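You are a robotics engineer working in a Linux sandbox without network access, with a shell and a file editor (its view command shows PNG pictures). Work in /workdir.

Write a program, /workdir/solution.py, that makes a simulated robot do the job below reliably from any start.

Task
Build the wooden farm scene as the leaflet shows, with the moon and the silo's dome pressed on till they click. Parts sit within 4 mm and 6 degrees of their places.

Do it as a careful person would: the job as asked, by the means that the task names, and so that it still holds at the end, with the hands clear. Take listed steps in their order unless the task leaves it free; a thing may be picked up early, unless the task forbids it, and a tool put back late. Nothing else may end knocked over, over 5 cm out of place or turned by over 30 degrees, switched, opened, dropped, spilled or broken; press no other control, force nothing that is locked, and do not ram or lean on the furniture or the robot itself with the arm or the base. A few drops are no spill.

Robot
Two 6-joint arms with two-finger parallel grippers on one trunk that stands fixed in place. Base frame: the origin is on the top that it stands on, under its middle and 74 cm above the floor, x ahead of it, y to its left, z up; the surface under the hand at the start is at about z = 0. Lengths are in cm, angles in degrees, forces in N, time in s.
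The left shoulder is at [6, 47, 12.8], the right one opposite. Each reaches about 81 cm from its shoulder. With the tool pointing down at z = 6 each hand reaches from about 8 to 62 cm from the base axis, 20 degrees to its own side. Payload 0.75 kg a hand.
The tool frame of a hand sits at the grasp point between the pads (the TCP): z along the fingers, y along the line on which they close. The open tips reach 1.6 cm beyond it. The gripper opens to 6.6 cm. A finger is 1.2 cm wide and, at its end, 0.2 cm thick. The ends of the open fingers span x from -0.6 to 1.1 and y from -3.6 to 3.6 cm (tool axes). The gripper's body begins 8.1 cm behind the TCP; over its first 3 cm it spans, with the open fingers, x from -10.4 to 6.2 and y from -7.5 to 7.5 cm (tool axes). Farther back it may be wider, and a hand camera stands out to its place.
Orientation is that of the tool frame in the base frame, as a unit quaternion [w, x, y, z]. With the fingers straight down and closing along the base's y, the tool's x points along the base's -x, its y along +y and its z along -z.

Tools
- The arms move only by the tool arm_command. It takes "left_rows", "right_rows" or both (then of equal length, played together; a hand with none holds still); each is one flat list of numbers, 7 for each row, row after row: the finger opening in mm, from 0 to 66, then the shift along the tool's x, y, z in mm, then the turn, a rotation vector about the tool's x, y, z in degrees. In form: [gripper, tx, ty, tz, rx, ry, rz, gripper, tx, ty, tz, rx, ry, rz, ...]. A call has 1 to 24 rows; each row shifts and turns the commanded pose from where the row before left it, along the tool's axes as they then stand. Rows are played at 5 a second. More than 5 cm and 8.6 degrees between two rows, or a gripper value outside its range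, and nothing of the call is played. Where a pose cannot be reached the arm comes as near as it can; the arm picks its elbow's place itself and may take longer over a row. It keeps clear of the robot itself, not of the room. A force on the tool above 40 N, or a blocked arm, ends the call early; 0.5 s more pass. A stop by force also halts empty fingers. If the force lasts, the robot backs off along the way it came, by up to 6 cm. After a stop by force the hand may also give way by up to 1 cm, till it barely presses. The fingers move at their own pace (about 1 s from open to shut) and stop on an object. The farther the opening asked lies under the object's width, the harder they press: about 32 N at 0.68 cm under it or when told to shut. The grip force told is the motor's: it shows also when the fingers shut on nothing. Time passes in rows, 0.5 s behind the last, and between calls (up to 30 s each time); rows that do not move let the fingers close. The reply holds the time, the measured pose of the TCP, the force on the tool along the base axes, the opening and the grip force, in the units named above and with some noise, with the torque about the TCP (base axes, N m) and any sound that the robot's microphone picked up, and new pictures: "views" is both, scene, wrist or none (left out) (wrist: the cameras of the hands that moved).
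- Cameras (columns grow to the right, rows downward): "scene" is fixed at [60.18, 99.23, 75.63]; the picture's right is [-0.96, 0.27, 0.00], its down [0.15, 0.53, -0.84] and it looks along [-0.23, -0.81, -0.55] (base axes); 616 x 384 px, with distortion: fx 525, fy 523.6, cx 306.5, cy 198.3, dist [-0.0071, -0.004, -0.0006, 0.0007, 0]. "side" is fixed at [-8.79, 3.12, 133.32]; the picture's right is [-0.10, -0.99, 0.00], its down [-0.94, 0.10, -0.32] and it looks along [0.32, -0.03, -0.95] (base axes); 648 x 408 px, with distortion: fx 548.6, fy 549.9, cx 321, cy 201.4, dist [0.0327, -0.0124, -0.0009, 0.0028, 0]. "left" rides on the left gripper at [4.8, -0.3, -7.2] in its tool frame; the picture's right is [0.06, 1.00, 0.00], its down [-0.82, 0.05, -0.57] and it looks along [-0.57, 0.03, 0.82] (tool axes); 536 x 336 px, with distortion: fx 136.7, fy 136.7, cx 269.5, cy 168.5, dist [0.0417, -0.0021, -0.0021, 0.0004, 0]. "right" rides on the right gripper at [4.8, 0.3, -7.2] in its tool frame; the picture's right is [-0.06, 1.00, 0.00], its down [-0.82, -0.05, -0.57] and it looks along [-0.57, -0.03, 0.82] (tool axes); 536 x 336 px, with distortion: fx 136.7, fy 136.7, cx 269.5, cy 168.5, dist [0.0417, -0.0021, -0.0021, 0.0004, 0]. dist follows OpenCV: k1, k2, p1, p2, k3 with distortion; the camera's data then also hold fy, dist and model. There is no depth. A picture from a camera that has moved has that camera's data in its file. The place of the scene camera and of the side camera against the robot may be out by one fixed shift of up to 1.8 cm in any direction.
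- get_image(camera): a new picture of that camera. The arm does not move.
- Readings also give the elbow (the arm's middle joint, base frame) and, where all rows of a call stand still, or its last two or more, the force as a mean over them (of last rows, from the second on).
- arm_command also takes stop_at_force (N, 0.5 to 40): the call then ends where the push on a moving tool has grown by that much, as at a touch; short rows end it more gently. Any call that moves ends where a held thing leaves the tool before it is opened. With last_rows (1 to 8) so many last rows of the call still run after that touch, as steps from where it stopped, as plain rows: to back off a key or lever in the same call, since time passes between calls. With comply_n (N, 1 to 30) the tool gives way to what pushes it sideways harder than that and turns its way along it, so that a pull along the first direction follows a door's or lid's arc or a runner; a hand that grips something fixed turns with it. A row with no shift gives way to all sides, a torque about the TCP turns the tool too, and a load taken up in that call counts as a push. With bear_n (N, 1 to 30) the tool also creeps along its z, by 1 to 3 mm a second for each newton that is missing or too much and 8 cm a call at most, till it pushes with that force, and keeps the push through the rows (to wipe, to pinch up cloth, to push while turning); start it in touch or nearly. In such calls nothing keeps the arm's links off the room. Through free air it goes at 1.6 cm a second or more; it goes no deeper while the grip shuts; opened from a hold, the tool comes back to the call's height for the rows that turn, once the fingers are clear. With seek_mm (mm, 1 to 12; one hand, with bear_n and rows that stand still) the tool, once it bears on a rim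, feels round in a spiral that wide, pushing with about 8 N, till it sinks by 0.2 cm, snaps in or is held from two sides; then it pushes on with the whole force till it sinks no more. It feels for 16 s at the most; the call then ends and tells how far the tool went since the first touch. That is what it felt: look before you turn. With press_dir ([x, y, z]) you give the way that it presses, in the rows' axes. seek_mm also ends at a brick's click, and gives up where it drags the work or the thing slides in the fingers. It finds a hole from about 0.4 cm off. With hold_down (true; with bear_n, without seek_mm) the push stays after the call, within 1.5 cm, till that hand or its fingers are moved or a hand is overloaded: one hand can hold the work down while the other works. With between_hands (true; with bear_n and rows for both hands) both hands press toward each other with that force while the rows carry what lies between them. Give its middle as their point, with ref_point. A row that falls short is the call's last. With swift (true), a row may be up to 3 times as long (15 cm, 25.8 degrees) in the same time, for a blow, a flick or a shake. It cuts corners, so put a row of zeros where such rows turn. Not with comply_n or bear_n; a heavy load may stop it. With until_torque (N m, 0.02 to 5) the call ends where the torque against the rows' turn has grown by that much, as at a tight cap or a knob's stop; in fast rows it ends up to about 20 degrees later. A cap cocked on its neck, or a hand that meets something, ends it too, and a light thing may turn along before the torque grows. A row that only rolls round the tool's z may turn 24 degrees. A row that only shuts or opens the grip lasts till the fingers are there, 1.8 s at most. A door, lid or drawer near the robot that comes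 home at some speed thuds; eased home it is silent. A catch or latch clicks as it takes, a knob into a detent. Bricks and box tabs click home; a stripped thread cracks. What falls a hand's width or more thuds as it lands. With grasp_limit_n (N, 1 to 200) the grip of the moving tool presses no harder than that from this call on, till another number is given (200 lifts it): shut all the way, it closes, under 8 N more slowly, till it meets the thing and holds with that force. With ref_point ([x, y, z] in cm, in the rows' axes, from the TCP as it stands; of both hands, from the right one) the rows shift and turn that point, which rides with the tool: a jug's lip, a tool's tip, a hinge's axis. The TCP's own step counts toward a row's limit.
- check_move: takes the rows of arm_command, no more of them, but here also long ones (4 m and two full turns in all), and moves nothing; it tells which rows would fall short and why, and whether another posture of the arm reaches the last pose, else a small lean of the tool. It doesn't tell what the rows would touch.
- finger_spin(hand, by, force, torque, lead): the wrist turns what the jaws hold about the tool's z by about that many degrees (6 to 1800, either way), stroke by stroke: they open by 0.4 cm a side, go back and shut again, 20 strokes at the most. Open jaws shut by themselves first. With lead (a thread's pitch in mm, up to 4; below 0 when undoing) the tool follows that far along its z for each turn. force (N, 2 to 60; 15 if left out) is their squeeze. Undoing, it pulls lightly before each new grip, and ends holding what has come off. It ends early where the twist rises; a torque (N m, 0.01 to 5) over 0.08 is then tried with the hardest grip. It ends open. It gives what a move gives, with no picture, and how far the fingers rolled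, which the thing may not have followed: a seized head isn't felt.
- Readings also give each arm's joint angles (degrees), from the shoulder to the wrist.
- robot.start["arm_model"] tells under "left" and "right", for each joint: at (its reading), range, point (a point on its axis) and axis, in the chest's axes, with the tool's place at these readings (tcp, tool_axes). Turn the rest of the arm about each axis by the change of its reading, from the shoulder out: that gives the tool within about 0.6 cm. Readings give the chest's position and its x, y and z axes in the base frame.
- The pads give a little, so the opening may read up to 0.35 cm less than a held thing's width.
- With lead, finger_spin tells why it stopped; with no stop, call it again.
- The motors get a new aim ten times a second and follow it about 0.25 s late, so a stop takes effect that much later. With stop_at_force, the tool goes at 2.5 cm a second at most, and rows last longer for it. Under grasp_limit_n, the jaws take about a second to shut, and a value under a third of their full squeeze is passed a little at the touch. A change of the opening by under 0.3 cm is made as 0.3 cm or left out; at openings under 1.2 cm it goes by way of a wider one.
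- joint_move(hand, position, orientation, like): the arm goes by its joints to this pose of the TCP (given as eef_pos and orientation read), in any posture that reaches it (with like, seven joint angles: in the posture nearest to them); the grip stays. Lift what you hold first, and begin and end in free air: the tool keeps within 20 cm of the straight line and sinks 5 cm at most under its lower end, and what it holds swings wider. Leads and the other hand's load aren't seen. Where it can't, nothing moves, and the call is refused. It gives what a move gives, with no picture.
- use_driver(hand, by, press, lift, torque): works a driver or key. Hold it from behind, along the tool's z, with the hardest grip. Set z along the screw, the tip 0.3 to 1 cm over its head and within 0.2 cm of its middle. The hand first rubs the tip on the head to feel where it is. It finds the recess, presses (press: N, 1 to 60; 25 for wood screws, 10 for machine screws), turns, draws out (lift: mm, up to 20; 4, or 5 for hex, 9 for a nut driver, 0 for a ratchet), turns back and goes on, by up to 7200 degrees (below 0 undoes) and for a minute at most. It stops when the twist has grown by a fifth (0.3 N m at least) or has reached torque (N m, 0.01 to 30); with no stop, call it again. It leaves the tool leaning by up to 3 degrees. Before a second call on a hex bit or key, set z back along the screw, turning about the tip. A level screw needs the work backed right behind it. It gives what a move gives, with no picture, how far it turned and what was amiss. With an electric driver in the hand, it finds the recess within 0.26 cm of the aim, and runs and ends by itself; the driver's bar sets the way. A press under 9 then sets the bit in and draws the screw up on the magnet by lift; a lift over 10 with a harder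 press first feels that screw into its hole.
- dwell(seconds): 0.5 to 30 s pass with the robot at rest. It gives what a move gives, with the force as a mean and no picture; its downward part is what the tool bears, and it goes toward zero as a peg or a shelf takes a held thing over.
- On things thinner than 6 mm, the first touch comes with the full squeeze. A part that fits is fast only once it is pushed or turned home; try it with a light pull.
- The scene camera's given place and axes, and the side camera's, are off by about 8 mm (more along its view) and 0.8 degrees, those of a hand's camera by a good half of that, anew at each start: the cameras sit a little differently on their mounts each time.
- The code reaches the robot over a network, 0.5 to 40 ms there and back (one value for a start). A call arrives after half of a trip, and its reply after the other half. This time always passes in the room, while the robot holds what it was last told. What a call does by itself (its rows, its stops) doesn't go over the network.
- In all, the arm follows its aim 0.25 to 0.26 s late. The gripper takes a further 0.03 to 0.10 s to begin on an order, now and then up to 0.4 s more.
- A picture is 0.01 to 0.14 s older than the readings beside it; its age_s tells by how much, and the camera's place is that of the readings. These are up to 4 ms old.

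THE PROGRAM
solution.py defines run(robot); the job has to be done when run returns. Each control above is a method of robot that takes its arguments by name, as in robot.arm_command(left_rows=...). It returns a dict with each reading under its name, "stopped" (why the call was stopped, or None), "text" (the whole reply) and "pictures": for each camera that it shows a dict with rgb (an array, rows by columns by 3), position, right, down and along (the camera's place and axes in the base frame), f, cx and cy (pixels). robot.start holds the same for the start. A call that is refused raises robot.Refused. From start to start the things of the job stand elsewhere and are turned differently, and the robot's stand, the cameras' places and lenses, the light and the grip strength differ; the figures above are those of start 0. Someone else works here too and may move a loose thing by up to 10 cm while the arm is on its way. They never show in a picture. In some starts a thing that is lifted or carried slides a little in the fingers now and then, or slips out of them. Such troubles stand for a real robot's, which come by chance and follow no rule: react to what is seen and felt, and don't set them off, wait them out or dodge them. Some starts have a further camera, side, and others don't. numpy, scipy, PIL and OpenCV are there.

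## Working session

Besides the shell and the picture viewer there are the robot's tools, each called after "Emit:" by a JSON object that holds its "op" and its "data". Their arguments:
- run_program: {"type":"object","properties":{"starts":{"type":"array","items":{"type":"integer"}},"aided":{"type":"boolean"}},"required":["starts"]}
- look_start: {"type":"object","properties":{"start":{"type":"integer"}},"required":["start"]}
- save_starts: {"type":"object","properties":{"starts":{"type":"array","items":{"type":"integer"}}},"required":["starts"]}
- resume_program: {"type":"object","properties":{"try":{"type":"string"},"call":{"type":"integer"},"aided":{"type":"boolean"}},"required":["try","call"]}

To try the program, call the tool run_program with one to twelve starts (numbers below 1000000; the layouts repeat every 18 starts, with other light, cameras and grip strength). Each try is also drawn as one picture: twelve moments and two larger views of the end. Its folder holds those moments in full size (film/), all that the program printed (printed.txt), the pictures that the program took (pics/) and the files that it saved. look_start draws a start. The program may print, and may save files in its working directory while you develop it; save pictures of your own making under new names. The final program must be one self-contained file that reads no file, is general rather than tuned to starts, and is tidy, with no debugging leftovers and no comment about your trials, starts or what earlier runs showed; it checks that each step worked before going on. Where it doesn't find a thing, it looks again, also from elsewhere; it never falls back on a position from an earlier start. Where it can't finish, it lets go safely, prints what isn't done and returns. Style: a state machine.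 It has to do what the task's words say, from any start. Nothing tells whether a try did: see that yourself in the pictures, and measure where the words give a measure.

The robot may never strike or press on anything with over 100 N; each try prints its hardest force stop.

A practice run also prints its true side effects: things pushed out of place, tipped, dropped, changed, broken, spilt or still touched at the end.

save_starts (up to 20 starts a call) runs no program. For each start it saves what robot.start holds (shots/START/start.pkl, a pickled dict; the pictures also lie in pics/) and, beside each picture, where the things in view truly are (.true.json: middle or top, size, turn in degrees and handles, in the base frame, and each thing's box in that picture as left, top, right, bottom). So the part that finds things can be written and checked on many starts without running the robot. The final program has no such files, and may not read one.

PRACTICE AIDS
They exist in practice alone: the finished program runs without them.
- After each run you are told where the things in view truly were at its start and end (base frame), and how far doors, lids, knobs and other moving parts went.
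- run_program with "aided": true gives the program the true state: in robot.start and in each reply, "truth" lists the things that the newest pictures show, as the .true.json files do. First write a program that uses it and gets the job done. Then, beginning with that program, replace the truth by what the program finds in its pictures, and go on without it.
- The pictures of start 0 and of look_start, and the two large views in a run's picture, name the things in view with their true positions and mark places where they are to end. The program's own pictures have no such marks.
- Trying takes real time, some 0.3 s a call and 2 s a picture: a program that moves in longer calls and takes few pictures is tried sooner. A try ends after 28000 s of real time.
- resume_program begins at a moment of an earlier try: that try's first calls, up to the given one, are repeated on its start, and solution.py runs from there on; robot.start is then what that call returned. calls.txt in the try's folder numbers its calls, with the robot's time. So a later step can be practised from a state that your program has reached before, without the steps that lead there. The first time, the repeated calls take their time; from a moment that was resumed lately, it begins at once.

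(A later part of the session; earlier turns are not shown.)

```bash
cd /workdir/dev; cat src/c_arm.py src/e_rig.py src/f_plan.py
```

```text
# ---------------------------------------------------------------- the arms

UPPER, BEND, FORE, HAND = 30.585, 11.227, 30.0, 19.975
LOWEST, HIGHEST = np.array([-60, -70, 21, -165, 14, -165]), np.array([150, 64, 160, 165, 110, 165])
WIDEST, TIP = 6.6, 1.6


def finger_shape(side):
    sections = ((-7.5, 0, 3.7, 2.85), (-4.8, 0.15, 5.5, 2.85), (0, 0.25, 2.1, 0.85), (TIP, 0.3, 1.1, 0.3))
    rings = [[(*p, z) for p in rectangle(x, side * thick / 2, wide, thick)] for z, x, wide, thick in sections]
    return Shape().loft(rings[:3], "black").loft(rings[2:], "black").done(1)


FINGERS = {side: finger_shape(side) for side in (1, -1)}
PALM = (Shape().box(3.4, 14.9, -9.7, -7.45, "black").box(6, 8, -13, -7.45, "black")
        .box(4.4, 4.6, -12.5, -8.2, "black", (-8.2, 0)).box(4, 4, -13.5, -10.5, "black", (-5, 0))
        .box(3.2, 1.8, -9.3, -7.2, "black", (4.6, 0)).box(6.6, 7, -22.5, -13, "black").done(1))
FOREARM = Shape().box(6.5, 8, -3, FORE + 2, "black").done(2)
UPPER_ARM = Shape().box(9, 10, 4, UPPER + 3, "black", (-2, 0)).done(2)


class Arm:
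    """One arm. Its joints q are the true ones: what the motors read, plus offsets found with its camera."""

    def __init__(self, hand, reading):
        self.hand = hand
        side = 1 if hand == "right" else -1
        self.shoulder = np.array([6, -47 * side, reading["chest position"][2]])
        self.signs = np.array([side, 1, 1, side, 1, side])
        self.offsets, self.mount = np.zeros(6), None
        self.load, self.hold = None, None
        self.read(reading)
        self.aim, self.opening = self.q.copy(), WIDEST

    def read(self, reading):
        self.told = quat_pose(reading[self.hand + "_orientation"], reading[self.hand + "_eef_pos"])
        self.motors = self.solve(self.told, within=False)
        self.width = reading[self.hand + "_gripper_width"]
        self.squeeze = reading[self.hand + "_grip_force"]
        self.force = np.array(reading[self.hand + "_ft_force"])
        if self.load:
            self.load.pose = self.tool @ self.hold

    @property
    def q(self):
        return self.motors + self.offsets

    @property
    def tool(self):
        return self.frames(self.q)[-1]

    def frames(self, q):
        """The poses of the upper arm, the forearm and the tool."""
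        a = q * self.signs
        waist = shift(*self.shoulder) @ turn(EZ, a[0])
        upper = waist @ turn(EY, a[1] + BEND)
        fore = upper @ shift(z=UPPER) @ turn(EY, a[2] - BEND)
        return upper, fore, fore @ shift(z=FORE) @ turn(EZ, a[3]) @ turn(EY, a[4]) @ turn(EZ, a[5]) @ shift(z=HAND)

    def solve(self, T, within=True):
        """The joints for one tool pose or many; nan where they would leave their range."""
        x, y, z = np.moveaxis(T[..., :3, 3] - HAND * T[..., :3, 2] - self.shoulder, -1, 0)
        elbow = np.arccos(np.clip((x * x + y * y + z * z - UPPER ** 2 - FORE ** 2) / (2 * UPPER * FORE), -1, 1))
        waist = np.arctan2(y, x)
        lean = np.arctan2(np.hypot(x, y), z) - np.arctan2(FORE * np.sin(elbow), UPPER + FORE * np.cos(elbow))
        cw, sw, cp, sp = (f(a)[..., None] for a in (waist, lean + elbow) for f in (np.cos, np.sin))
        outward, v = cw * T[..., 0, :3] + sw * T[..., 1, :3], cw * T[..., 1, :3] - sw * T[..., 0, :3]
        u, w = cp * outward - sp * T[..., 2, :3], sp * outward + cp * T[..., 2, :3]
        q = np.stack([waist, lean - BEND * DEG, elbow + BEND * DEG, np.arctan2(v[..., 2], u[..., 2]),
                      np.arccos(np.clip(w[..., 2], -1, 1)), np.arctan2(w[..., 1], -w[..., 0])], -1) / DEG * self.signs
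        return np.where(((q > LOWEST) & (q < HIGHEST)).all(-1)[..., None], q, np.nan) if within else q

    def bodies(self, q=None, width=None, hold=None):
        """The arm's links, and what it carries if a hold is given, as (shape, pose)."""
        upper, fore, tool = self.frames(self.q if q is None else q)
        half = (self.width if width is None else width) / 2
        links = [(FINGERS[side], tool @ shift(y=side * half)) for side in FINGERS]
        links += [(PALM, tool), (FOREARM, fore), (UPPER_ARM, upper)]
        return links + [(hold[0], tool @ hold[1])] if hold else links

    @property
    def carried(self):
        return (self.load.shape, self.hold) if self.load else None


def strain(q):
    """How awkward joint angles are: zero well inside their range, inf outside it."""
    room = np.minimum(q - LOWEST, HIGHEST - q)
    return np.nan_to_num((np.clip(1 - room / [10, 10, 20, 40, 20, 25], 0, 1) ** 2).sum(-1), nan=np.inf)


# ---------------------------------------------------------------- keeping clear

REACH_PER_DEGREE = np.array([60, 55, 45, 22, 24, 11]) * DEG
ROOM = 2.5


class Obstacles:
    def __init__(self, bodies):
        self.items = [(solid, T, inv(T)) for shape, T in bodies for solid in shape.solids]
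        corners = [apply(T, solid.corners) for solid, T, _ in self.items]
        self.low, self.high = np.array([c.min(0) for c in corners]), np.array([c.max(0) for c in corners])

    def clearance(self, bodies, enough=ROOM, hopeless=-np.inf):
        """The gap to these bodies, up to enough; the search ends once it is under hopeless."""
        for shape, T in bodies:
            back = inv(T)
            for solid in shape.solids:
                skin = apply(T, solid.skin)
                apart = norm(np.maximum(np.maximum(self.low - skin.max(0), skin.min(0) - self.high), 0))
                for k in np.argsort(apart):
                    if apart[k] > max(enough, 0):
                        break
                    other, place, into = self.items[k]
                    enough = min(enough, other.nearest(apply(into, skin), enough),
                                 solid.nearest(apply(back @ place, other.skin), enough))
                    if enough < hopeless:
                        return enough
        return enough


def route(arm, goal, obstacles):
    """Joint waypoints from where the arm is to goal that keep clear, or None."""
    def clearance(q, enough, hopeless=-np.inf):
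        return obstacles.clearance(arm.bodies(q, hold=arm.carried), enough, hopeless)

    def marks(q):
        return apply(arm.frames(q)[-1], [(0, 0, 6), (-10, 0, -10), (0, 7, -8), (0, -7, -8), (0, 0, -HAND)])

    def spare(q):
        here = marks(q)
        needed = min(ROOM, *(room - 0.15 + 0.15 * norm(here - there).max() for room, there in ends))
        return clearance(q, needed + 4, needed) - needed

    def open_between(a, b):
        travel = 3 * max(norm(marks(a + (b - a) * (k + 1) / 3) - marks(a + (b - a) * k / 3)).max() for k in range(3)) + 1e-6
        gone = 0.5
        while gone < travel:
            left = spare(a + (b - a) * gone / travel)
            if left < 0:
                return False
            gone += left + 1
        return True

    ends = [(clearance(q, ROOM), marks(q)) for q in (arm.q, goal)]
    if open_between(arm.q, goal):
        return [goal]
    chance = np.random.default_rng(0)
    nodes = [arm.solve(shift(z=up) @ arm.frames(q)[-1] @ shift(z=-back))
             for q in (arm.q, goal) for up, back in ((4, 0), (10, 0), (18, 0), (0, 5), (0, 10), (6, 6), (12, 8))]
    for share in np.linspace(0, 1, 60):
        raised = np.array([0, -30, 15, 0, 0, 0]) * chance.random()
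        nodes.append(arm.q + share * (goal - arm.q) + raised + chance.normal(size=6) * [8, 4, 8, 12, 12, 15])
    nodes = np.array([arm.q, goal] + [q for q in nodes if np.isfinite(strain(q)) and (q > LOWEST).all() and (q < HIGHEST).all() and spare(q) > 0])
    cost = norm((nodes[:, None] - nodes) * REACH_PER_DEGREE) + 3
    tested = set()
    for _ in range(250):
        length, before = dijkstra(cost, indices=1, return_predecessors=True)
        if np.isinf(length[0]):
            break
        chain = [0]
        while chain[-1] != 1:
            chain.append(before[chain[-1]])
        for a, b in zip(chain, chain[1:]):
            if (a, b) not in tested and not open_between(*(nodes[[b, a]] if b == 1 else nodes[[a, b]])):
                cost[a, b] = cost[b, a] = 0
                break
            tested.add((a, b))
        else:
            return list(nodes[chain[1:]])
    return None


# ---------------------------------------------------------------- moving and looking

class Setback(Exception):
    """A step did not work; the job may try it again."""


def camera_pose(picture):
    u, _, v = np.linalg.svd(np.array([picture["right"], picture["down"], picture["along"]]).T)
    return pose(u @ v, picture["position"])


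def heading(azimuth, slant):
    """A direction that leans by slant from straight down toward azimuth."""
    return turn(EZ, azimuth)[:3, :3] @ turn(EY, -slant)[:3, :3] @ -EZ


SIGHT = turn(EY, -10)
GAZES = np.array([turn(EZ, azimuth) @ turn(EY, 180 - slant) @ turn(EZ, roll) for slant in (0, 15, 30, 42, 54, 66, 78, 90)
                  for azimuth in range(0, 360, 15 if slant > 20 else 45 if slant else 360) for roll in range(0, 360, 20)])


class Rig:
    """The two arms, their cameras and the ways to move them. surroundings() lists what stands about."""

    def __init__(self, robot, surroundings):
        self.robot, self.surroundings = robot, surroundings
        self.arms = {hand: Arm(hand, robot.start) for hand in HANDS}
        self.heard = ""
        for hand, arm in self.arms.items():
            arm.mount = arm.given_mount = inv(arm.told) @ camera_pose(robot.start["pictures"][hand])
            arm.tint = np.zeros(3)

    def other(self, arm):
        return self.arms[OTHER[arm.hand]]

    def obstacles(self, arm):
        other = self.other(arm)
        return Obstacles(self.surroundings() + other.bodies(hold=other.carried))

    def command(self, arm, rows, **options):
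        """Plays rows; tells whether all of them were played as given."""
        reply = self.robot.arm_command(**{arm.hand + "_rows": [float(v) for row in rows for v in row]}, **options)
        self.heard += reply["text"]
        for each in self.arms.values():
            each.read(reply)
        whole = not (reply["stopped"] or "out of reach" in reply["text"] or "bear_n" in options)
        if not whole:
            arm.aim = arm.motors
        return whole

    def play(self, arm, aims, pace=3.5, rest=1, **options):
        """Leads the motors through these aims, with at most pace cm to a row."""
        rows, passed = [], []
        for start, end in zip([arm.aim] + aims, aims):
            count, excess = 0, 1.1
            while excess > 1:
                count = int(count * excess) + 1
                joints = np.linspace(start, end, count + 1)
                poses = [arm.frames(q)[-1] for q in joints]
                steps = np.array([gap(inv(a) @ b, np.eye(4)) for a, b in zip(poses, poses[1:])])
                excess = max(norm(steps[:, :3]).max(), norm(steps[:, 3:]).max() / (2.3 * DEG), np.abs(end - start).max() / count / 3) / pace
            rows += [[10 * arm.opening, *(10 * step[:3]), *(step[3:] / DEG)] for step in steps]
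            passed += list(joints[1:])
        rows += [[10 * arm.opening, 0, 0, 0, 0, 0, 0]] * rest
        passed += [passed[-1] if passed else arm.aim] * rest
        for k in range(0, len(rows), 24):
            arm.aim = passed[:k + 24][-1]
            if not self.command(arm, rows[k:k + 24], **options):
                return False
        return True

    def grip(self, arm, opening, **options):
        arm.opening = float(np.clip(opening, 0, WIDEST))
        self.play(arm, [], rest=2, **options)

    def travel(self, arm, goal):
        """Takes the arm through free air to these joints; tells whether there was a way."""
        path = route(arm, goal, self.obstacles(arm))
        if path is None:
            return False
        lead = arm.aim - arm.q
        if not self.play(arm, [q + lead for q in path], rest=3):
            raise Setback(f"the {arm.hand} arm was stopped on its way")
        return True

    def park(self, arm):
        if np.abs(arm.q - PARKED).max() > 6 and not self.travel(arm, PARKED):
            raise Setback(f"the {arm.hand} arm has no way out")

    def view(self, arm, picture=None):
        picture = picture or self.robot.get_image(camera=arm.hand)["pictures"][arm.hand]
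        screens = arm.bodies()[:2] + self.other(arm).bodies()
        return View(picture, arm.tool @ arm.mount, screens, arm.tint)

    def face(self, arm, target, way, distance, roll=None, shown=None, also=(), room=3.0):
        """Brings the camera to where it sees target from about this way and distance; tells whether it could.

        shown(eye) may give the share of the subject that is in sight; also are further bodies to keep clear of.
        """
        ranges = np.repeat([1, 1.25, 1.6], len(GAZES))
        tools = np.tile(GAZES @ inv(SIGHT), (3, 1, 1))
        sights = np.tile(GAZES[:, :3, 2], (3, 1))
        eyes = target - sights * distance * ranges[:, None]
        tools[:, :3, 3] = eyes - tools[:, :3, :3] @ arm.mount[:3, 3]
        joints = arm.solve(tools)
        cost = strain(joints) + 2 * np.log(ranges) + 3 * norm(sights - unit(way)) ** 2 + norm(joints - arm.q) / 400
        if roll is not None:
            cost += ((joints[:, 5] - roll) / 60) ** 2
        other = self.other(arm)
        obstacles = Obstacles(self.surroundings() + other.bodies(hold=other.carried) + list(also))
        options, seen = [], {}
        for k in np.argsort(cost):
            if not np.isfinite(cost[k]) or (len(options) >= 4 and cost[k] > sorted(options)[3][0]):
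                break
            key = tuple(eyes[k].round())
            if key not in seen:
                seen[key] = shown(eyes[k]) if shown else 1
            if seen[key] > 0.2 and obstacles.clearance(arm.bodies(joints[k], hold=arm.carried), room, room) >= room:
                options.append((cost[k] + 4 * (1 - seen[key]), k))
        return any(self.travel(arm, joints[k]) for _, k in sorted(options)[:4])


PARKED = np.array([15.0, -38, 118, 0, 85, 0])


def calibrate(arms, sightings, plinth):
    """Finds the joint offsets, the camera mounts and the plinth's pose that fit all sightings (arm, read joints, edges).

    Returns the plinth's pose and each sighting's typical miss in pixels.
    """
    spread = np.array(([3] * 6 + [0.4] * 3 + [0.5 * DEG] * 3) * 2 + [10, 10, 0.1, 0.1 * DEG, 0.1 * DEG, 20 * DEG])
    level = shift(*plinth[:2, 3], DECK) @ turn(EZ, yaw_of(plinth))

    def misses(x):
        x = x * spread
        for arm, own in zip(arms, x[:24].reshape(2, 12)):
            arm.offsets, arm.mount = own[:6], nudge(arm.given_mount, own[6:])
        place = nudge(level, x[24:])
        return [((e.view.project(apply(place, e.own), arm.frames(read + arm.offsets)[-1] @ arm.mount) - e.at) * e.across).sum(1) - e.miss
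                for arm, read, e in sightings]

    weights = np.concatenate([np.sqrt(e.weight * (np.abs(e.left) < 0.8)) for _, _, e in sightings])
    x = least_squares(lambda x: np.concatenate([np.concatenate(misses(x)) * weights, x]), np.zeros(30), method="lm", ftol=1e-4).x
    return nudge(level, (x * spread)[24:]), np.array([np.median(np.abs(miss)) for miss in misses(x)])


# ---------------------------------------------------------------- choosing grasps

STAND_OFF, TIGHT = 5.0, 0.12


class Grasp:
    """A way to hold a part; tool is the tool's pose in the part's axes."""

    def __init__(self, tool, width, cost=0.0):
        self.tool, self.width, self.cost = tool, width, cost


def hand_bodies(tool, width):
    return [(FINGERS[side], tool @ shift(y=side * width / 2)) for side in FINGERS] + [(PALM, tool)]


def grasps(part):
    found, itself = [], Obstacles([(part.shape, np.eye(4))])
    for (point, axis, width), slant, ahead in itertools.product(part.pinches, range(-120, 121, 12), (0.2, 0.65, 1.1)):
        for closing in (axis, -axis) if len(part.turns) == 1 else (axis,):
            down = pose(np.array([np.cross(closing, -EZ), closing, -EZ]).T, point)
            tool = down @ turn(EY, slant) @ shift(-0.2, 0, -ahead)
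            if itself.clearance([(PALM, tool)], 0.5) >= 0.5:
                found.append(Grasp(tool, width, 0.5 * ahead + 0.5 * (slant / 60) ** 2 + 0.06 * abs(point[0])))
    return found


class Stance:
    """An arm at a part: the part's pose, how wide the fingers may open there, and how awkward it is."""

    def __init__(self, arm, grasp, place, obstacles, lift):
        self.arm, self.grasp, self.place, self.tool = arm, grasp, place, place @ grasp.tool
        self.cost, self.opening = np.inf, None
        backed = arm.solve(np.array([self.tool @ shift(z=-back) for back in (0, 1.5, 3, STAND_OFF)]))
        lifted = arm.solve(np.array([shift(*lift * share) @ self.tool for share in (0.5, 1)]))
        effort = strain(np.vstack([backed, lifted])).max()
        for spare in (2.2, 1.2, 0.5) if np.isfinite(effort) else ():
            opening, room = min(WIDEST, grasp.width + spare), 1.5
            for q, width in zip([*backed, *lifted], [opening] * 4 + [grasp.width] * 2):
                if room >= TIGHT:
                    links = arm.bodies(q, width)
                    room = min(obstacles.clearance(links[:2], room, TIGHT), obstacles.clearance(links[2:], 2 * room + 0.3, 0.5) / 2 - 0.15)
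            if room >= TIGHT and effort + 0.25 / room + 0.5 / spare < self.cost:
                self.cost, self.opening = effort + 0.25 / room + 0.5 / spare, opening
            if room > 0.7 or room < -1:
                break


class Station:
    """The poses, all equally good, in which a part may be taken or set down, and the best stance for each grasp."""

    def __init__(self, places, obstacles, lift):
        self.places, self.obstacles, self.lift, self.known = np.array(places), obstacles, np.array(lift), {}

    def efforts(self, arm, grasp):
        return strain(arm.solve(self.places @ grasp.tool)) + 0.39

    def stance(self, arm, grasp):
        if (arm, grasp) not in self.known:
            best, efforts = None, self.efforts(arm, grasp)
            for k in np.argsort(efforts)[:14]:
                if efforts[k] < (best.cost - 0.1 if best else np.inf):
                    stance = Stance(arm, grasp, self.places[k], self.obstacles, self.lift)
                    if stance.cost < (best.cost if best else np.inf):
                        best = stance
            self.known[arm, grasp] = best
        return self.known[arm, grasp]


def carries(arms, options, stations, most=1):
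    """The best ways to serve all these stations with one arm and one grasp, as (cost, stances)."""
    hopes = [(grasp.cost + sum(s.efforts(arm, grasp).min() for s in stations), arm, grasp) for arm in arms for grasp in options]
    found = []
    for hope, arm, grasp in sorted(hopes, key=lambda h: h[0]):
        if hope >= (found[most - 1][0] - 0.05 * len(found) / most if len(found) >= most else np.inf):
            break
        stances = list(itertools.takewhile(bool, (station.stance(arm, grasp) for station in stations)))
        if len(stances) == len(stations):
            found = sorted(found + [(grasp.cost + sum(s.cost for s in stances), stances)], key=lambda f: f[0])
    return found[:most]
```

```bash
cd /workdir/dev; cat src/d_see.py
```

```text
# ---------------------------------------------------------------- seeing

# Each colour as the mean and the spread of log brightness, log red/green and log blue/green.
COLOURS = {
    "grass": ((4.55, -0.49, -0.74), (0.35, 0.09, 0.14)),
    "fir": ((3.9, -0.47, -0.7), (0.25, 0.14, 0.17)),
    "pine": ((3.95, -0.5, -0.47), (0.3, 0.18, 0.1)),
    "lime": ((4.35, 0.05, -1.28), (0.3, 0.07, 0.25)),
    "teal": ((4.2, -0.95, 0.0), (0.35, 0.3, 0.08)),
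    "navy": ((3.7, 0.02, 0.3), (0.3, 0.07, 0.09)),
    "red": ((4.35, 1.0, -0.3), (0.4, 0.19, 0.12)),
    "maroon": ((4.27, 0.63, -0.33), (0.35, 0.11, 0.11)),
    "soil": ((4.1, 0.8, -0.42), (0.35, 0.18, 0.12)),
    "orange": ((4.45, 0.75, -0.85), (0.3, 0.14, 0.18)),
    "bark": ((3.7, 0.5, -0.5), (0.3, 0.18, 0.2)),
    "hole": ((3.8, -0.1, -0.6), (0.35, 0.25, 0.25)),
    "black": ((3.6, 0.05, -0.1), (0.3, 0.08, 0.1)),
    "slate": ((4.15, 0.02, -0.03), (0.22, 0.04, 0.06)),
    "grey": ((4.62, 0.04, -0.07), (0.33, 0.05, 0.07)),
    "white": ((5.1, 0.07, -0.16), (0.3, 0.05, 0.07)),
    "cream": ((5.25, 0.06, -0.16), (0.25, 0.04, 0.06)),
    "sand": ((5.1, 0.19, -0.43), (0.25, 0.06, 0.07)),
    "wood": ((4.8, 0.25, -0.42), (0.4, 0.1, 0.14)),
    "mat": ((4.72, 0.195, -0.295), (0.25, 0.03, 0.04)),
    "table": ((5.12, 0.115, -0.245), (0.22, 0.022, 0.03)),
}


def likeness(tone, colour, distinct=False):
    """From 0 to 1, how much these tones look like colour; if distinct, rather than like the ground."""
    def off(name):
        return (((tone - COLOURS[name][0]) / COLOURS[name][1]) ** 2).sum(-1)

    if colour not in COLOURS:
        return np.zeros(tone.shape[:-1])
    own = off(colour)
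    alike = 1 / (1 + (own / 9) ** 3)
    return alike / (1 + np.exp(np.clip(own - np.minimum(off("mat"), off("table")) + 3, -40, 40) / 2)) if distinct else alike


class View:
    """A picture from a hand's camera; screens are the bodies of the robot that may hide things in it."""

    def __init__(self, picture, place, screens, tint=0, slack=(0.04, 0.15)):
        self.pose, self.screens, self.slack = place, screens, slack
        self.focal = np.array([picture["f"], picture.get("fy", picture["f"])])
        self.middle = np.array([picture["cx"], picture["cy"]]) - 0.5
        self.bend = np.array(picture.get("dist", np.zeros(5)), float)
        rgb = np.float32(picture["rgb"])
        self.size = np.array(rgb.shape[1::-1])
        self.light = cv2.GaussianBlur((rgb / 255) ** 2, (0, 0), 0.5)
        r, g, b = np.moveaxis(np.log(cv2.GaussianBlur(rgb, (0, 0), 0.6) + 10), 2, 0)
        self.tone = np.float32(np.dstack([(r + g + b) / 3, r - g, b - g]) - tint)

    def project(self, points, place=None):
        local = apply(inv(self.pose if place is None else place), points)
        x, y = np.moveaxis(local[..., :2] / np.maximum(local[..., 2:], 0.01), -1, 0)
        k1, k2, p1, p2, k3 = self.bend
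        far = np.maximum(1, np.hypot(x, y) / 3)
        x, y = x / far, y / far
        r = x * x + y * y
        grow = 1 + r * (k1 + r * (k2 + r * k3))
        return self.middle + self.focal * np.stack([x * grow + 2 * p1 * x * y + p2 * (r + 2 * x * x),
                                                    y * grow + p1 * (r + 2 * y * y) + 2 * p2 * x * y], -1)

    def rays(self, pixels):
        flat = cv2.undistortPoints(((pixels - self.middle) / self.focal).reshape(-1, 1, 2), np.eye(3), self.bend)
        return unit(np.insert(flat.reshape(-1, 2), 2, 1, axis=1)) @ self.pose[:3, :3].T

    def inside(self, pixels, border=4):
        return ((pixels > border) & (pixels < self.size - 1 - border)).all(-1)

    def cover(self, bodies, grow=0.0):
        """The pixels in which these bodies lie."""
        rays = self.rays(np.dstack(np.meshgrid(*(np.arange(0.5, n, 2) for n in self.size))))
        hit = np.zeros(len(rays), bool)
        for shape, T in bodies:
            eye, local = apply(inv(T), self.pose[:3, 3]), rays @ T[:3, :3]
            for solid in shape.solids:
                hit |= np.isfinite(solid.entry(eye, local, grow))
        return cv2.resize(np.float32(hit).reshape(self.size[::-1] // 2), tuple(self.size)) > 0.5


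def sample(image, pixels):
    return cv2.remap(image, np.float32(pixels), None, cv2.INTER_CUBIC, borderMode=cv2.BORDER_REPLICATE)


def unhidden(eye, points, bodies, grow=0.08):
    free = np.ones(len(points), bool)
    if len(points):
        middle = points.mean(0)
        way, size = middle - eye, norm(points - middle).max()
        for shape, T in bodies:
            to = apply(T, shape.centre) - eye
            if norm(to - way * np.clip(to @ way / (way @ way), 0, 1)) < shape.radius + size + 2 * grow:
                start, rays = apply(inv(T), eye), (points - eye) @ T[:3, :3]
                for solid in shape.solids:
                    free &= (1 - solid.entry(start, rays, grow)) * norm(rays) < 0.25
    return free


class Edges:
    """The edges of a shape that a camera at place should show, and what its picture has near them."""

    def __init__(self, view, place, shape, T, others, step=2):
        self.view, self.place = view, place
        eye = apply(inv(T), place[:3, 3])
        rays = shape.points - eye
        facing = (shape.normals * rays[:, None]).sum(2) < 0
        outline = facing[:, 0] != facing[:, 1]
        i = np.flatnonzero(outline | (facing[:, 0] & shape.marked))
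        at = view.project(apply(T, shape.points[i]), place)
        along = (view.project(apply(T, shape.points[i] + 0.01 * shape.along[i]), place) - at) / 0.01
        keep = view.inside(at)
        keep &= np.diff(np.floor(np.cumsum(norm(along) * shape.length[i] * keep) / step), prepend=0) > 0
        i, at, along = i[keep], at[keep], along[keep]
        self.world = apply(T, shape.points[i])
        keep = unhidden(place[:3, 3], self.world, view.screens, 0.15) & unhidden(place[:3, 3], self.world, others)
        for number, solid in enumerate(shape.solids):
            keep &= (shape.owner[i] == number) | (solid.entry(eye, rays[i], -0.005) > 0.995)
        i, self.at, self.world = i[keep], at[keep], self.world[keep]
        self.own, self.outline = shape.points[i], outline[i]
        onward = np.where(outline[i, None], shape.normals[i].sum(1), shape.inward[i, 1])
        across = unit(along[keep] @ [[0, 1], [-1, 0]])
        way = ((view.project(apply(T, self.own + 0.01 * onward), place) - self.at) * across).sum(1)
        self.across = across * np.where(way < 0, -1, 1)[:, None]
        self.before = shape.colours[i, 1 - facing[i, 0]]
        self.beyond = np.where(outline[i], "", shape.colours[i, 1])

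    def evidence(self, steps, distinct=False):
        tone = sample(self.view.tone, self.at[:, None] + steps[:, None] * self.across[:, None])
        found = np.zeros((2, *tone.shape[:2]))
        for side, colours in enumerate((self.before, self.beyond)):
            for colour in set(colours):
                found[side, colours == colour] = likeness(tone[colours == colour], colour, distinct)
        return found

    def match_colour(self, reach):
        """Finds, across each edge, where the one colour gives way to the other."""
        steps = np.arange(-14.5, 15) * reach / 10
        before, beyond = self.evidence(steps, True)
        total = np.cumsum(np.pad(before - beyond, ((0, 0), (1, 0))), 1)
        drop = (2 * total[:, 5:-5] - total[:, :-10] - total[:, 10:]) / 5
        places = np.arange(-10, 11) * reach / 10
        best = (drop * np.exp(-0.3 * (places / reach) ** 2)).argmax(1)
        self.miss, self.weight = places[best], drop[np.arange(len(best)), best].clip(0, 1) ** 2

    def match_contrast(self, reach):
        """Finds, across each edge, the steepest change that has the right colour beside it."""
        steps = np.arange(-reach - 1.5, reach + 1.6, 0.5)
        line = self.at[:, None] + steps[:, None] * self.across[:, None]
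        light = sum(sample(self.view.light, line + k * (self.across @ [[0, 1], [-1, 0]])[:, None]) for k in (-0.8, 0, 0.8)) / 3
        shade = 255 * np.sqrt(light.clip(0))
        slope, contrast = norm(light[:, 3:] - light[:, :-3]), norm(shade[:, 4:-1] - shade[:, 1:-4])
        places = steps[1:-4] + 0.75
        (inner, _), (outer, beyond) = self.evidence(places - 1.5), self.evidence(places + 1.5)
        right = np.maximum(inner, beyond)
        right = np.where((self.before == self.beyond)[:, None], inner * beyond, right * (1 - 0.5 * outer * inner))
        peak = (slope[:, 1:-1] >= slope[:, 2:]) & (slope[:, 1:-1] > slope[:, :-2])
        merit = peak * np.sqrt(contrast) * (0.15 + right) * np.exp(-0.5 * (places / reach) ** 2)
        row, best = np.arange(len(merit)), merit.argmax(1)
        a, b, c = (slope[row, best + k] for k in range(3))
        self.miss = places[best] + 0.25 * np.clip((a - c) / (a - 2 * b + c - 1e-6), -1, 1)
        self.weight = peak[row, best] * np.clip((contrast[row, best] - 5) / 15, 0, 1) * np.clip(0.15 + 1.5 * right[row, best], 0, 1)

    def match(self, reach):
        self.miss = self.weight = np.zeros(len(self.at))
        if len(self.at):
            (self.match_colour if reach > 3 else self.match_contrast)(reach)
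        return self

    def rates(self):
        """The pixels across each edge for a cm along each base axis."""
        moved = self.view.project(self.world + 1e-3 * np.eye(3)[:, None], self.place)
        return ((moved - self.at) * self.across).sum(2).T / 1e-3


class Guess:
    """Where a shape is thought to be, and by how many cm and degrees that may be out in the axes of frame."""

    def __init__(self, shape, place, spread, frame=None):
        self.shape, self.first, self.change = shape, place, np.zeros(6)
        self.frame = shift(*place[:3, 3]) if frame is None else frame
        self.spread = np.array(spread) * [1, 1, 1, DEG, DEG, DEG] + 1e-6
        self.edges, self.doubt = [], self.spread

    @property
    def pose(self):
        return self.frame @ nudge(np.eye(4), self.change) @ inv(self.frame) @ self.first

    @property
    def expected(self):
        return sum(len(edges.at) for edges in self.edges)

    @property
    def quality(self):
        """The share of the expected edges that the pictures bear out."""
        return sum((edges.weight / (1 + (edges.left / 0.8) ** 4)).sum() for edges in self.edges) / (self.expected + 5)


def fit(views, guesses, others=(), reaches=(6, 3, 2, 1.5), step=2):
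    """Moves the guesses, and the cameras within their slack, till the edges agree. Returns the cameras' poses."""
    spread = np.concatenate([g.spread for g in guesses] + [np.repeat(v.slack, 3) * [1, 1, 1, DEG, DEG, DEG] for v in views])
    state = np.concatenate([g.change for g in guesses] + [np.zeros(6 * len(views))])
    places = [view.pose for view in views]
    for reach in reaches:
        blocks, found = [], []
        for k, guess in enumerate(guesses):
            rest = [(g.shape, g.pose) for g in guesses if g is not guess] + list(others)
            guess.edges = [Edges(v, place, guess.shape, guess.pose, rest, step).match(reach) for v, place in zip(views, places)]
            pivot, axes = apply(guess.frame, guess.change[:3]), guess.frame[:3, :3]
            for m, edges in enumerate(guess.edges, len(guesses)):
                rates, block = edges.rates(), np.zeros((len(edges.at), len(state)))
                block[:, 6 * k:6 * k + 6] = np.hstack([rates @ axes, np.cross(edges.world - pivot, rates) @ axes])
                block[:, 6 * m:6 * m + 6] = -np.hstack([rates, np.cross(edges.world - edges.place[:3, 3], rates)])
                blocks.append(block)
                found.append(edges)
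        J, change = np.vstack(blocks), np.zeros(len(state))
        miss, weight = np.concatenate([e.miss for e in found]), np.concatenate([e.weight for e in found])
        for scale in np.maximum(0.4, reach * np.array([1, 0.7, 0.5, 0.35, 0.3])):
            trust = weight / (1 + ((miss - J @ change) / scale) ** 2) ** 2 / max(0.6, reach / 4) ** 2
            H = J.T @ (J * trust[:, None]) + np.diag(spread ** -2)
            change = np.linalg.solve(H, J.T @ (trust * miss) - state / spread ** 2)
        state = state + change
        for edges, block in zip(found, blocks):
            edges.left = edges.miss - block @ change
        doubt = np.sqrt(np.diag(np.linalg.inv(H))).reshape(-1, 6)
        for k, guess in enumerate(guesses):
            guess.change, guess.doubt = state[6 * k:6 * k + 6], doubt[k]
        places = [nudge(view.pose, d) for view, d in zip(views, state.reshape(-1, 6)[len(guesses):])]
    return places


def green_patch(view):
    """The largest patch of grass at the plinth's height: its area, and its middle and turn as a pose."""
    cell = 0.25
    ground = np.insert(np.dstack(np.meshgrid(np.arange(5, 62, cell), np.arange(-40, 40, cell))), 2, DECK, axis=2)
    pixels = view.project(ground)
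    green = np.uint8(view.inside(pixels) & (likeness(sample(view.tone, pixels), "grass") > 0.5))
    green = cv2.morphologyEx(cv2.morphologyEx(green, cv2.MORPH_CLOSE, np.ones((5, 5))), cv2.MORPH_OPEN, np.ones((9, 9)))
    outlines = cv2.findContours(green, cv2.RETR_EXTERNAL, cv2.CHAIN_APPROX_SIMPLE)[0]
    if not outlines:
        return 0, None
    largest = max(outlines, key=cv2.contourArea)
    middle, _, angle = cv2.minAreaRect(largest)
    return cv2.contourArea(largest) * cell ** 2, shift(*(ground[0, 0, :2] + np.array(middle) * cell), DECK) @ turn(EZ, angle)


def sight_plinth(view, shape, expected=None):
    """Fits the plinth in a view whose own pose is doubtful. Returns the best guess, or None."""
    def attempt(place):
        guess = Guess(shape, place, np.zeros(6))
        fit([view], [guess], reaches=(30, 20, 12, 8, 5, 3, 2, 1.5), step=3)
        return guess

    view.slack = 2, 5
    best = None if expected is None else attempt(expected)
    if best is None or best.quality < 0.7:
        area, place = green_patch(view)
        if area > 60:
            best = max((attempt(place @ turn(EZ, 90 * k)) for k in range(4)), key=lambda guess: guess.quality)
    return best if best and best.quality > 0.55 and best.expected > 100 else None


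def colour_cast(sightings, plinth):
    """How far a camera's tones lie from the usual ones, judged on the plinth's grey disc and its path."""
    spots = [(*p, 0) for p in circle(*PEGS["silo"], 0.88, 8)] + [(-2.75, y, 0) for y in (-8.4, -7.9, -7.4, -6.9)]
    usual = np.array([(0.01, -0.05)] * 8 + [(0.19, -0.43)] * 4)
    casts = [sample(e.view.tone, e.view.project(apply(plinth, spots), e.place)[None])[0, :, 1:] - usual for e in sightings]
    return np.array([0, *np.median(np.vstack(casts), 0)])


def rests(part):
    """The poses in which a part lies still with its middle over the origin, the upright one first."""
    hulls = [ConvexHull(solid.corners) for solid in part.shape.solids]
    weight = np.average([solid.corners.mean(0) for solid in part.shape.solids], 0, [hull.volume for hull in hulls])
    planes = np.unique(ConvexHull(part.shape.corners).equations.round(4), axis=0)
    found, kinds = [], []
    for *down, offset in planes[np.argsort(planes[:, 2])]:
        under = weight - np.multiply(down, weight @ down + offset)
        kind = np.array([np.hypot(*down[:2]), down[2]] if part.round else down)
        if (planes[:, :3] @ under + planes[:, 3]).max() < 0.01 and all(norm(kind - other) > 0.4 for other in kinds):
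            kinds.append(kind)
            axis = np.cross(down, -EZ)
            T = pose(rot((unit(axis) if norm(axis) > 1e-3 else EY) * np.arccos(np.clip(-down[2], -1, 1))))
            found.append(shift(*-apply(T, part.shape.centre)[:2], -offset) @ T)
    return found


def showing(views, point, others, most=3):
    """The nearest of these views in which point is in sight."""
    good = [v for v in views if v.inside(v.project(point), 8) and unhidden(v.pose[:3, 3], point[None], v.screens + others)[0]]
    return sorted(good, key=lambda v: norm(v.pose[:3, 3] - point))[:most]


def blots(views, colour, radius, points, most):
    """Those of these points at which the views best agree on a blot of this colour and size."""
    total, weights = np.zeros(len(points)), np.full(len(points), 0.5 / 35 ** 3)
    for view in views:
        sums = cv2.integral(likeness(view.tone, colour, True))
        pixels, way = view.project(points), points - view.pose[:3, 3]
        half = np.sqrt(sum((view.project(points + radius * axis) - pixels) ** 2 for axis in np.eye(3)))

        def mean(scale):
            (a, b), (c, d) = (np.clip(pixels + k * scale * half + 0.5, 0, view.size).round().astype(int).T for k in (-1, 1))
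            return (sums[d, c] - sums[b, c] - sums[d, a] + sums[b, a]) / np.maximum((c - a) * (d - b), 1)

        weight = view.inside(pixels) * unhidden(view.pose[:3, 3], points, view.screens, 0.3) / norm(way) ** 3
        total += weight * (mean(0.7) - mean(2))
        weights += weight
    merit, found = total / weights, []
    while len(found) < most and merit.max() > 0.05:
        found.append(merit.argmax())
        merit[norm(points - points[found[-1]]) < 2.5] = 0
    return found


def resemblance(guess, colour):
    """How well a fitted guess shows both its edges and its colour."""
    inner = []
    for e in guess.edges:
        own = e.at[e.outline & (e.before == colour)]
        if len(own):
            inner.append(likeness(sample(e.view.tone, (own + (own.mean(0) - own) * 0.35)[None]), colour)[0])
    return guess.quality * np.sqrt(np.concatenate(inner).mean()) if inner else 0


def search(part, views, ground, others, fallen=True):
    """Looks for a part on these points of the ground. Returns its resemblance and its pose."""
    best = 0, None
    for number, rest in enumerate(rests(part)[:None if fallen else 1]):
        height = apply(rest, part.bulk.centre)[2]
        span = 1 if part.round and abs(rest[2, 2]) > 0.99 else 180 if number == 0 else 360
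        for k in blots(views, part.colour, np.median(part.bulk.high - part.bulk.low) / 2, ground + height * EZ, 4):
            near = showing(views, ground[k] + height * EZ, others)
            guesses = [Guess(part.shape, shift(*ground[k]) @ turn(EZ, yaw) @ shift(*-apply(rest, part.bulk.centre)[:2]) @ rest,
                             (1, 1, 0.3, 4, 4, 15), shift(*ground[k]) @ shift(z=height)) for yaw in range(0, span, 30)]
            for guess in guesses if near else ():
                fit(near, [guess], others, (5, 3, 3), 3)
            for guess in sorted(guesses, key=lambda g: -g.quality)[:2] if near else ():
                fit(near, [guess], others, (3, 2, 2, 1.5))
                best = max(best, (resemblance(guess, part.colour) - 0.06 * bool(number), guess.pose), key=lambda b: b[0])
        if best[0] > 0.62:
            break
    return best
```

```bash
cd /workdir/dev; cat build.py util.py data.py d1.py t2.py t3.py; ls /workdir /workdir/runs
```

```text
#!/usr/bin/env python3
"""build.py [extra.py ...] : concatenates src/*.py (+ extras) into /workdir/solution.py and dev/sol.py"""
import sys,glob
t=''.join(open(f).read() for f in sorted(glob.glob('/workdir/dev/src/*.py')))
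open('/workdir/dev/sol.py','w').write(t)
if sys.argv[1:]!=['-']:
    open('/workdir/solution.py','w').write(t+''.join('\n\n'+open('/workdir/dev/'+f).read() for f in sys.argv[1:]))
import numpy as np, cv2, pickle, json, glob
def load_start(s): return pickle.load(open(f'/workdir/shots/{s}/start.pkl','rb'))
def K(p): return np.array([[p['f'],0,p['cx']],[0,p.get('fy',p['f']),p['cy']],[0,0,1.]])
def Rc(p): return np.array([p['right'],p['down'],p['along']]).T
def ray(p,uv):
    x=cv2.undistortPoints(np.array(uv,float).reshape(-1,1,2),K(p),np.array(p['dist'],float)).reshape(-1,2)
    d=np.c_[x,np.ones(len(x))]@Rc(p).T
    return d/np.linalg.norm(d,axis=1)[:,None]
def onz(p,uv,z):
    d=ray(p,uv); o=np.array(p['position']); return o+d*((z-o[2])/d[:,2])[:,None]
def tri(obs):
    A=np.zeros((3,3));b=np.zeros(3)
    for p,uv in obs:
        d=ray(p,uv)[0];M=np.eye(3)-np.outer(d,d);A+=M;b+=M@np.array(p['position'])
    return np.linalg.solve(A,b)
def truth(s):
    seen={}
    for f in sorted(glob.glob(f'/workdir/shots/{s}/pics/*.true.json')):
        for t in json.load(open(f))['things']:
            seen[(t['name'],tuple(t['centre']))]=t
    return list(seen.values())
def save(name,rgb): cv2.imwrite(name,np.ascontiguousarray(rgb[...,::-1]))
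def up(im,k): return cv2.resize(im,None,fx=k,fy=k,interpolation=cv2.INTER_CUBIC)
def grid(ims,n):
    h=max(i.shape[0] for i in ims); w=max(i.shape[1] for i in ims)
    ims=[np.pad(i,((0,h-i.shape[0]),(0,w-i.shape[1]),(0,0))) for i in ims]
    while len(ims)%n: ims.append(np.zeros_like(ims[0]))
    return np.vstack([np.hstack(ims[i:i+n]) for i in range(0,len(ims),n)])
def plot(xys,W=230,H=200,eq=False):
    im=np.full((H,W,3),255,'u1'); A=np.vstack([np.c_[x,y] for x,y in xys]); lo,hi=A.min(0),A.max(0)+1e-9
    if eq: m=np.abs(A).max(); lo,hi=np.array([-m,-m]),np.array([m,m])
    f=lambda P:((P-lo)/(hi-lo)*[W-10,10-H]+[5,H-5]).round().astype('i4')
    o=f(np.zeros(2)); cv2.line(im,(0,int(o[1])),(W,int(o[1])),(200,200,200)); cv2.line(im,(int(o[0]),0),(int(o[0]),H),(200,200,200))
    for (x,y),c in zip(xys,[(200,0,0),(0,140,0),(0,0,220),(0,0,0),(200,0,200),(0,170,170)]*9):
        P=f(np.c_[x,y]); cv2.polylines(im,[P],False,c)
        for p in P: cv2.circle(im,tuple(map(int,p)),1,c,-1)
    cv2.putText(im,f'x{lo[0]:.2f}..{hi[0]:.2f} y{lo[1]:.2f}..{hi[1]:.2f}',(2,10),0,.33,(0,0,0)); return im
from sol import *; from util import *
import time,sys
np.set_printoptions(suppress=True,linewidth=220)
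RUNS=sorted(glob.glob('/workdir/runs/00[78]_start*'))
class Run:
    def __init__(s,d):
        s.D=pickle.load(open(d+'/log.pkl','rb')); s.name=d.split('start')[1]; s.log=s.D['log']; s.P=s.D['P']
        s.arms={h:Arm(h,s.D['start']) for h in HANDS}
        for h,a in s.arms.items():
            a.offsets,a.mount=s.D['cal'][h]; a.tint=np.zeros(3)
            l=[l for l in s.log if l['hand']==h][0]; a.given_mount=inv(a.frames(l['motors'][h])[-1])@camera_pose(l['pic'])
        s.truth={}
        for l in s.log:
            for t in l['truth'] or []: s.truth[t['name'],tuple(t['centre'])]=t
        s.truth=list(s.truth.values())
        for h,a in s.arms.items():
            E=[]
            for l in s.log:
                if l['tag']=='cal' and l['hand']==h: v=s.view(l); E.append(type('E',(),dict(view=v,place=v.pose)))
            a.tint=colour_cast(E,s.P)
        t=[t for t in s.truth if 'plinth' in t['name']][0]; s.X=s.P@inv(shift(*t['centre'][:2],DECK)@turn(EZ,t['yaw']))
        t=[t for t in s.truth if 'wide' in t['name']][0]; s.W=s.X@shift(*t['centre'][:2])@turn(EZ,t['yaw'])
    def view(s,l):
        for h,a in s.arms.items(): a.motors=l['motors'][h]; a.width=l['width'][h]
        a=s.arms[l['hand']]
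        return View(l['pic'],a.tool@a.mount,a.bodies()[:2]+s.arms[OTHER[a.hand]].bodies(),a.tint)
    def views(s,*tags): return [s.view(l) for l in s.log if l['tag'] in tags]
NAMES={'night sky panel':'sky','dark green hill':'green hill','picket fence':'left fence','wooden cow':'cow','short fir':'left fir','wooden barn':'barn','wooden house':'house'}
PL=Body(plinth_shape()); KIT=kit(PL)
def true_bodies(r):
    o=[]
    for t in r.truth:
        n=NAMES.get(t['name'],t['name'])
        if n not in KIT or (t['tilt']>3 and n!='sky'): continue
        T=shift(*t['centre'][:2],t['foot_top_z'][0])@turn(EZ,t['yaw']); sh=KIT[n].shape
        o.append((n,sh,T@shift(*-sh.centre[:2])))
    return o
def overlay(v,gs,k=4,pad=8,rgb=None):
    im=up((255*np.sqrt(v.light)).clip(0,255).astype('u1'),k).copy(); U=[]
    for g in gs:
        for e in g.edges:
            if e.view is v:
                U.append(e.at)
                for a,w,l in zip(e.at+e.across*(e.miss-e.left)[:,None],e.weight,e.left): cv2.circle(im,tuple(np.round((a+.5)*k-.5).astype(int)),1,(0,255,255) if w>.3 and abs(l)<.8 else (255,0,255),-1)
    U=np.vstack(U) if U else []
    if len(U): lo=np.maximum(U.min(0)-pad,0).astype(int)*k; hi=(U.max(0)+pad).astype(int)*k; im=im[lo[1]:hi[1],lo[0]:hi[0]]
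    else: im=im[:10,:10]
    return im[::-1,::-1]
def thumbs(ims,n,S=150):
    return grid([cv2.resize(i,None,fx=S/max(i.shape),fy=S/max(i.shape),interpolation=cv2.INTER_AREA) for i in ims],n)
import pickle, time
np.set_printoptions(suppress=True, linewidth=200)
def run(robot):
    world=[(Shape().box(120,200,-5,0,'table').done(50),np.eye(4)),(Shape().lathe([(7,0),(7,70)],'black',sides=8).done(50),np.eye(4)),
           (Shape().box(40,200,0,30,'table',(80,0)).done(50),np.eye(4))]
    lid=[(Shape().box(60,90,0,17,'table',(45,0)).done(50),np.eye(4))]
    rig=Rig(robot,lambda:world+lid); sh=plinth_shape(); LOG=[]; MOV=[]
    cmd=rig.command
    def command(arm,rows,**o):
        q0=arm.motors; r=cmd(arm,rows,**o); MOV.append((arm.hand,q0,arm.aim,arm.motors,len(rows),arm.force,r)); return r
    rig.command=command
    def view(arm,tag):
        r=robot.get_image(camera=arm.hand); p=r['pictures'][arm.hand]; v=rig.view(arm,p)
        LOG.append(dict(tag=tag,hand=arm.hand,pic=p,truth=r.get('truth'),motors={h:a.motors for h,a in rig.arms.items()},width={h:a.width for h,a in rig.arms.items()})); return v
    arms=list(rig.arms.values()); S=[]
    P=max((green_patch(rig.view(a,robot.start['pictures'][a.hand])) for a in arms),key=lambda r:r[0])[1]
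    def shots(arm,specs):
        nonlocal P
        rig.park(rig.other(arm))
        out=np.arctan2(*(P[:2,3]-arm.shoulder[:2])[::-1])/DEG
        for az,sl,d,roll in specs:
            t=time.process_time()
            if not rig.face(arm,P[:3,3],heading(out+az,sl),d,roll): print('no way'); continue
            g=sight_plinth(view(arm,'cal'),sh,P if S else None)
            if g is None: print('not seen'); continue
            S.append((arm,arm.motors,g.edges[0])); P,m=calibrate(arms,S,P if len(S)>1 else g.pose)
            print(arm.hand,arm.q.round(0),round(g.quality,2),m.max().round(2),P[:3,3].round(2),round(yaw_of(P),1),round(time.process_time()-t,1))
    try:
        for a in arms: shots(a,[(0,15,31,0),(70,35,34,80),(-70,35,34,-80),(0,45,38,20)])
        T={}
        for l in LOG+[dict(truth=robot.start['truth'])]:
            for t in l['truth']: T[t['name']]=t
        W=shift(*T['wide hill']['centre'][:2])@turn(EZ,T['wide hill']['yaw'])
        lid[:]=[(Shape().box(60,90,0,10,'table',(45,0)).done(50),np.eye(4)),(Shape().box(22,2,0,16.5,'navy',(0,7.5)).done(50),W),
                (Shape().loft([[(x,13,0),(x,30,0),(x,28.5,27)] for x in (0,54)],'white').done(50),W)]
        world.pop()
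        for a in arms[::-1]: shots(a,[(0,0,20,-100),(90,40,22,0),(-90,40,22,0),(0,30,21,120)])
        print(calibrate(arms,S,P)[1].round(2))
        for a in arms: print(a.offsets.round(2),(gap(a.mount,a.given_mount)*[1,1,1,57,57,57]).round(2))
        print(P[:3,3].round(2),yaw_of(P),tilt_of(P),T['farm plinth']['centre'])
        L,R=arms
        for tg,az,sl,d in [((0,-5),0,40,32),((0,-12),-40,45,24),((0,2),0,30,26)]:
            if rig.face(L,apply(W,(*tg,3)),heading(az,sl),d): view(L,'rack')
        if rig.face(L,apply(W,(22,6,2)),heading(-40,25),24): view(L,'survey')
        rig.park(L)
        for tg,az,sl,d in [((30,6),30,25,26),((42,-6),20,15,27),((52,-22),90,10,27),((60,-6),0,15,27),((57,10),0,30,27),((44,6),30,30,26)]:
            if rig.face(R,apply(W,(*tg,2)),heading(az,sl),d): view(R,'survey')
        for tg,az,sl,d in [((50,-20),140,40,21),((50,-12),40,45,22),((56,3),-30,45,22),((54,3),60,45,22)]:
            if rig.face(R,apply(W,(*tg,2)),heading(az,sl),d): view(R,'near')
    finally:
        pickle.dump(dict(log=LOG,mov=MOV,P=P,cal={a.hand:(a.offsets,a.mount) for a in arms},start={k:v for k,v in robot.start.items() if k!='pictures'}),open('log.pkl','wb'))
from data import *
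ORDER=['dome','autumn tree','barn','barn roof','tall fir','left fir','right fir','house roof','silo','house','moon']
print({n:[round(tilt_of(T)) for T in rests(KIT[n])] for n in ORDER+['cow','left fence']})
ims=[]; FOUND={}
for d in RUNS:
    r=Run(d); vs=r.views('survey'); t0=time.time()
    mat,leaf,bag=table_things(); others=[(PL.shape,r.P),(leaf,r.W),(bag,r.W),(rack_shape(),r.W)]+fixtures()[1:]+[(s,r.X@T) for n,s,T in true_bodies(r) if n in SLOTS]
    G=np.mgrid[5:67:.7,-48:22:.7,0:1].reshape(3,-1).T; G[:,2]=MAT*(mat.solids[0].distance(apply(inv(r.W),G)*[1,1,0]+[0,0,.3])<0); o=[]
    def prune(G,bodies):
        for s,T in bodies:
            for so in s.solids: G=G[so.distance(apply(inv(T),G+[0,0,.8]))>.3]
        return G
    G=prune(G,others); F=FOUND[r.name]={}
    for n in ORDER:
        p=KIT[n]; q,T=search(p,vs,G,others)
        if T is None: o.append(f'{n}: none'); continue
        c=apply(inv(r.X)@T,p.shape.centre); ts=[t for t in r.truth if NAMES.get(t['name'],t['name'])==n.replace('right','left')]; e=''
        if ts:
            t=min(ts,key=lambda t:norm(c-t['centre'])); dy=wrap(yaw_of(T)-t['yaw'],180)*(not p.round); dt=tilt_of(T)-t['tilt']
            if norm(c-t['centre'])>.35 or abs(dy)>4 or abs(dt)>5: e=f" !{n} {norm(c-t['centre']):.1f} y{dy:.0f} t{dt:.0f}/{t['tilt']}"
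        if e or n in('moon','silo'):
            g=Guess(p.shape,T,np.zeros(6)); nv=showing(vs,apply(T,p.bulk.centre),others)
            if nv: fit(nv,[g],others,(1.5,)); ims.append(overlay(nv[0],[g]))
        o.append(f'{q:.2f}{e}'); others.append((p.shape,T)); G=prune(G,others[-1:]); F[n]=T
    print(r.name,' | '.join(o),round(time.time()-t0))
pickle.dump(FOUND,open('found.pkl','wb')); save('/tmp/a.png',thumbs(ims,12,100))
from data import *
mat,leaf,bag=table_things(); RK=rack_shape(); FX=fixtures(); GR={n:grasps(p) for n,p in KIT.items()}
def layout(s,P=None):
    T=truth(s); t=[t for t in T if t['name']=='wide hill'][0]; W=shift(*t['centre'][:2])@turn(EZ,t['yaw']); t=[t for t in T if 'plinth' in t['name']][0]
    PL.pose=shift(*t['centre'][:2],DECK)@turn(EZ,t['yaw']) if abs(t['yaw']+90)<5 else W@shift(27,-9.5,DECK)
    if P is not None: PL.pose=P
    for p in KIT.values(): p.pose=None
    for n,at in RACK.items(): KIT[n].pose=W@shift(*at,MAT)
    for t in T:
        n=NAMES.get(t['name'],t['name'])
        if n=='left fir' and KIT[n].pose is not None: n='right fir'
        if n in KIT and n not in RACK: KIT[n].pose=shift(*t['centre'][:2],max(0,t['foot_top_z'][0]) if t['tilt']<3 or t['tilt']>40 else .6)@turn(EZ,t['yaw'])@rests(KIT[n])[int(t['tilt']>40)]
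    KIT['moon'].pose=shift(14,-31,0); KIT['silo'].pose=shift(16,-11,0); KIT['dome'].pose=shift(21,-40,0)
    return W
def around(W,but): return FX+[(s,W) for s in (mat,leaf,bag,RK)]+[(p.shape,p.pose) for p in [PL,*KIT.values()] if p is not but]
if __name__=='__main__':
  arms=[Arm(h,load_start(0)) for h in HANDS]
  for s in map(int,sys.argv[1:]):
    W=layout(s); o=[]; t0=time.time()
    for n,p in KIT.items():
        ob=Obstacles(around(W,p)); A=Station(p.pose@p.turns,ob,EZ*3.5); B=Station(p.goal@p.turns,ob,p.goal[:3,2]*(p.depth+1.5))
        f=carries(arms,GR[n],[A,B]); sh=''.join(w[0] for w in n.split()) if ' ' in n else n[:3]
        o.append(f"{sh}:"+(f"{f[0][1][0].arm.hand[0]}{f[0][0]:.1f}/{180-tilt_of(f[0][1][1].tool):.0f}" if f else 'NONE('+','.join(f'{c[0][1][0].arm.hand[0]}{c[0][0]:.1f}' if c else '-' for c in (carries(arms,GR[n],[X]) for X in (A,B)))+')')); p.pose=p.goal
    print(s,*o,round(time.time()-t0),flush=True)
/workdir:
dev
pics
runs
shots
solution.py
start0

/workdir/runs:
002_start0
003_start0
003_start3
004_start0
004_start12
005_start0
006_start0
007_start18
008_start19
008_start21
008_start23
008_start25
008_start26
008_start27
008_start28
008_start30
009_start18
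```

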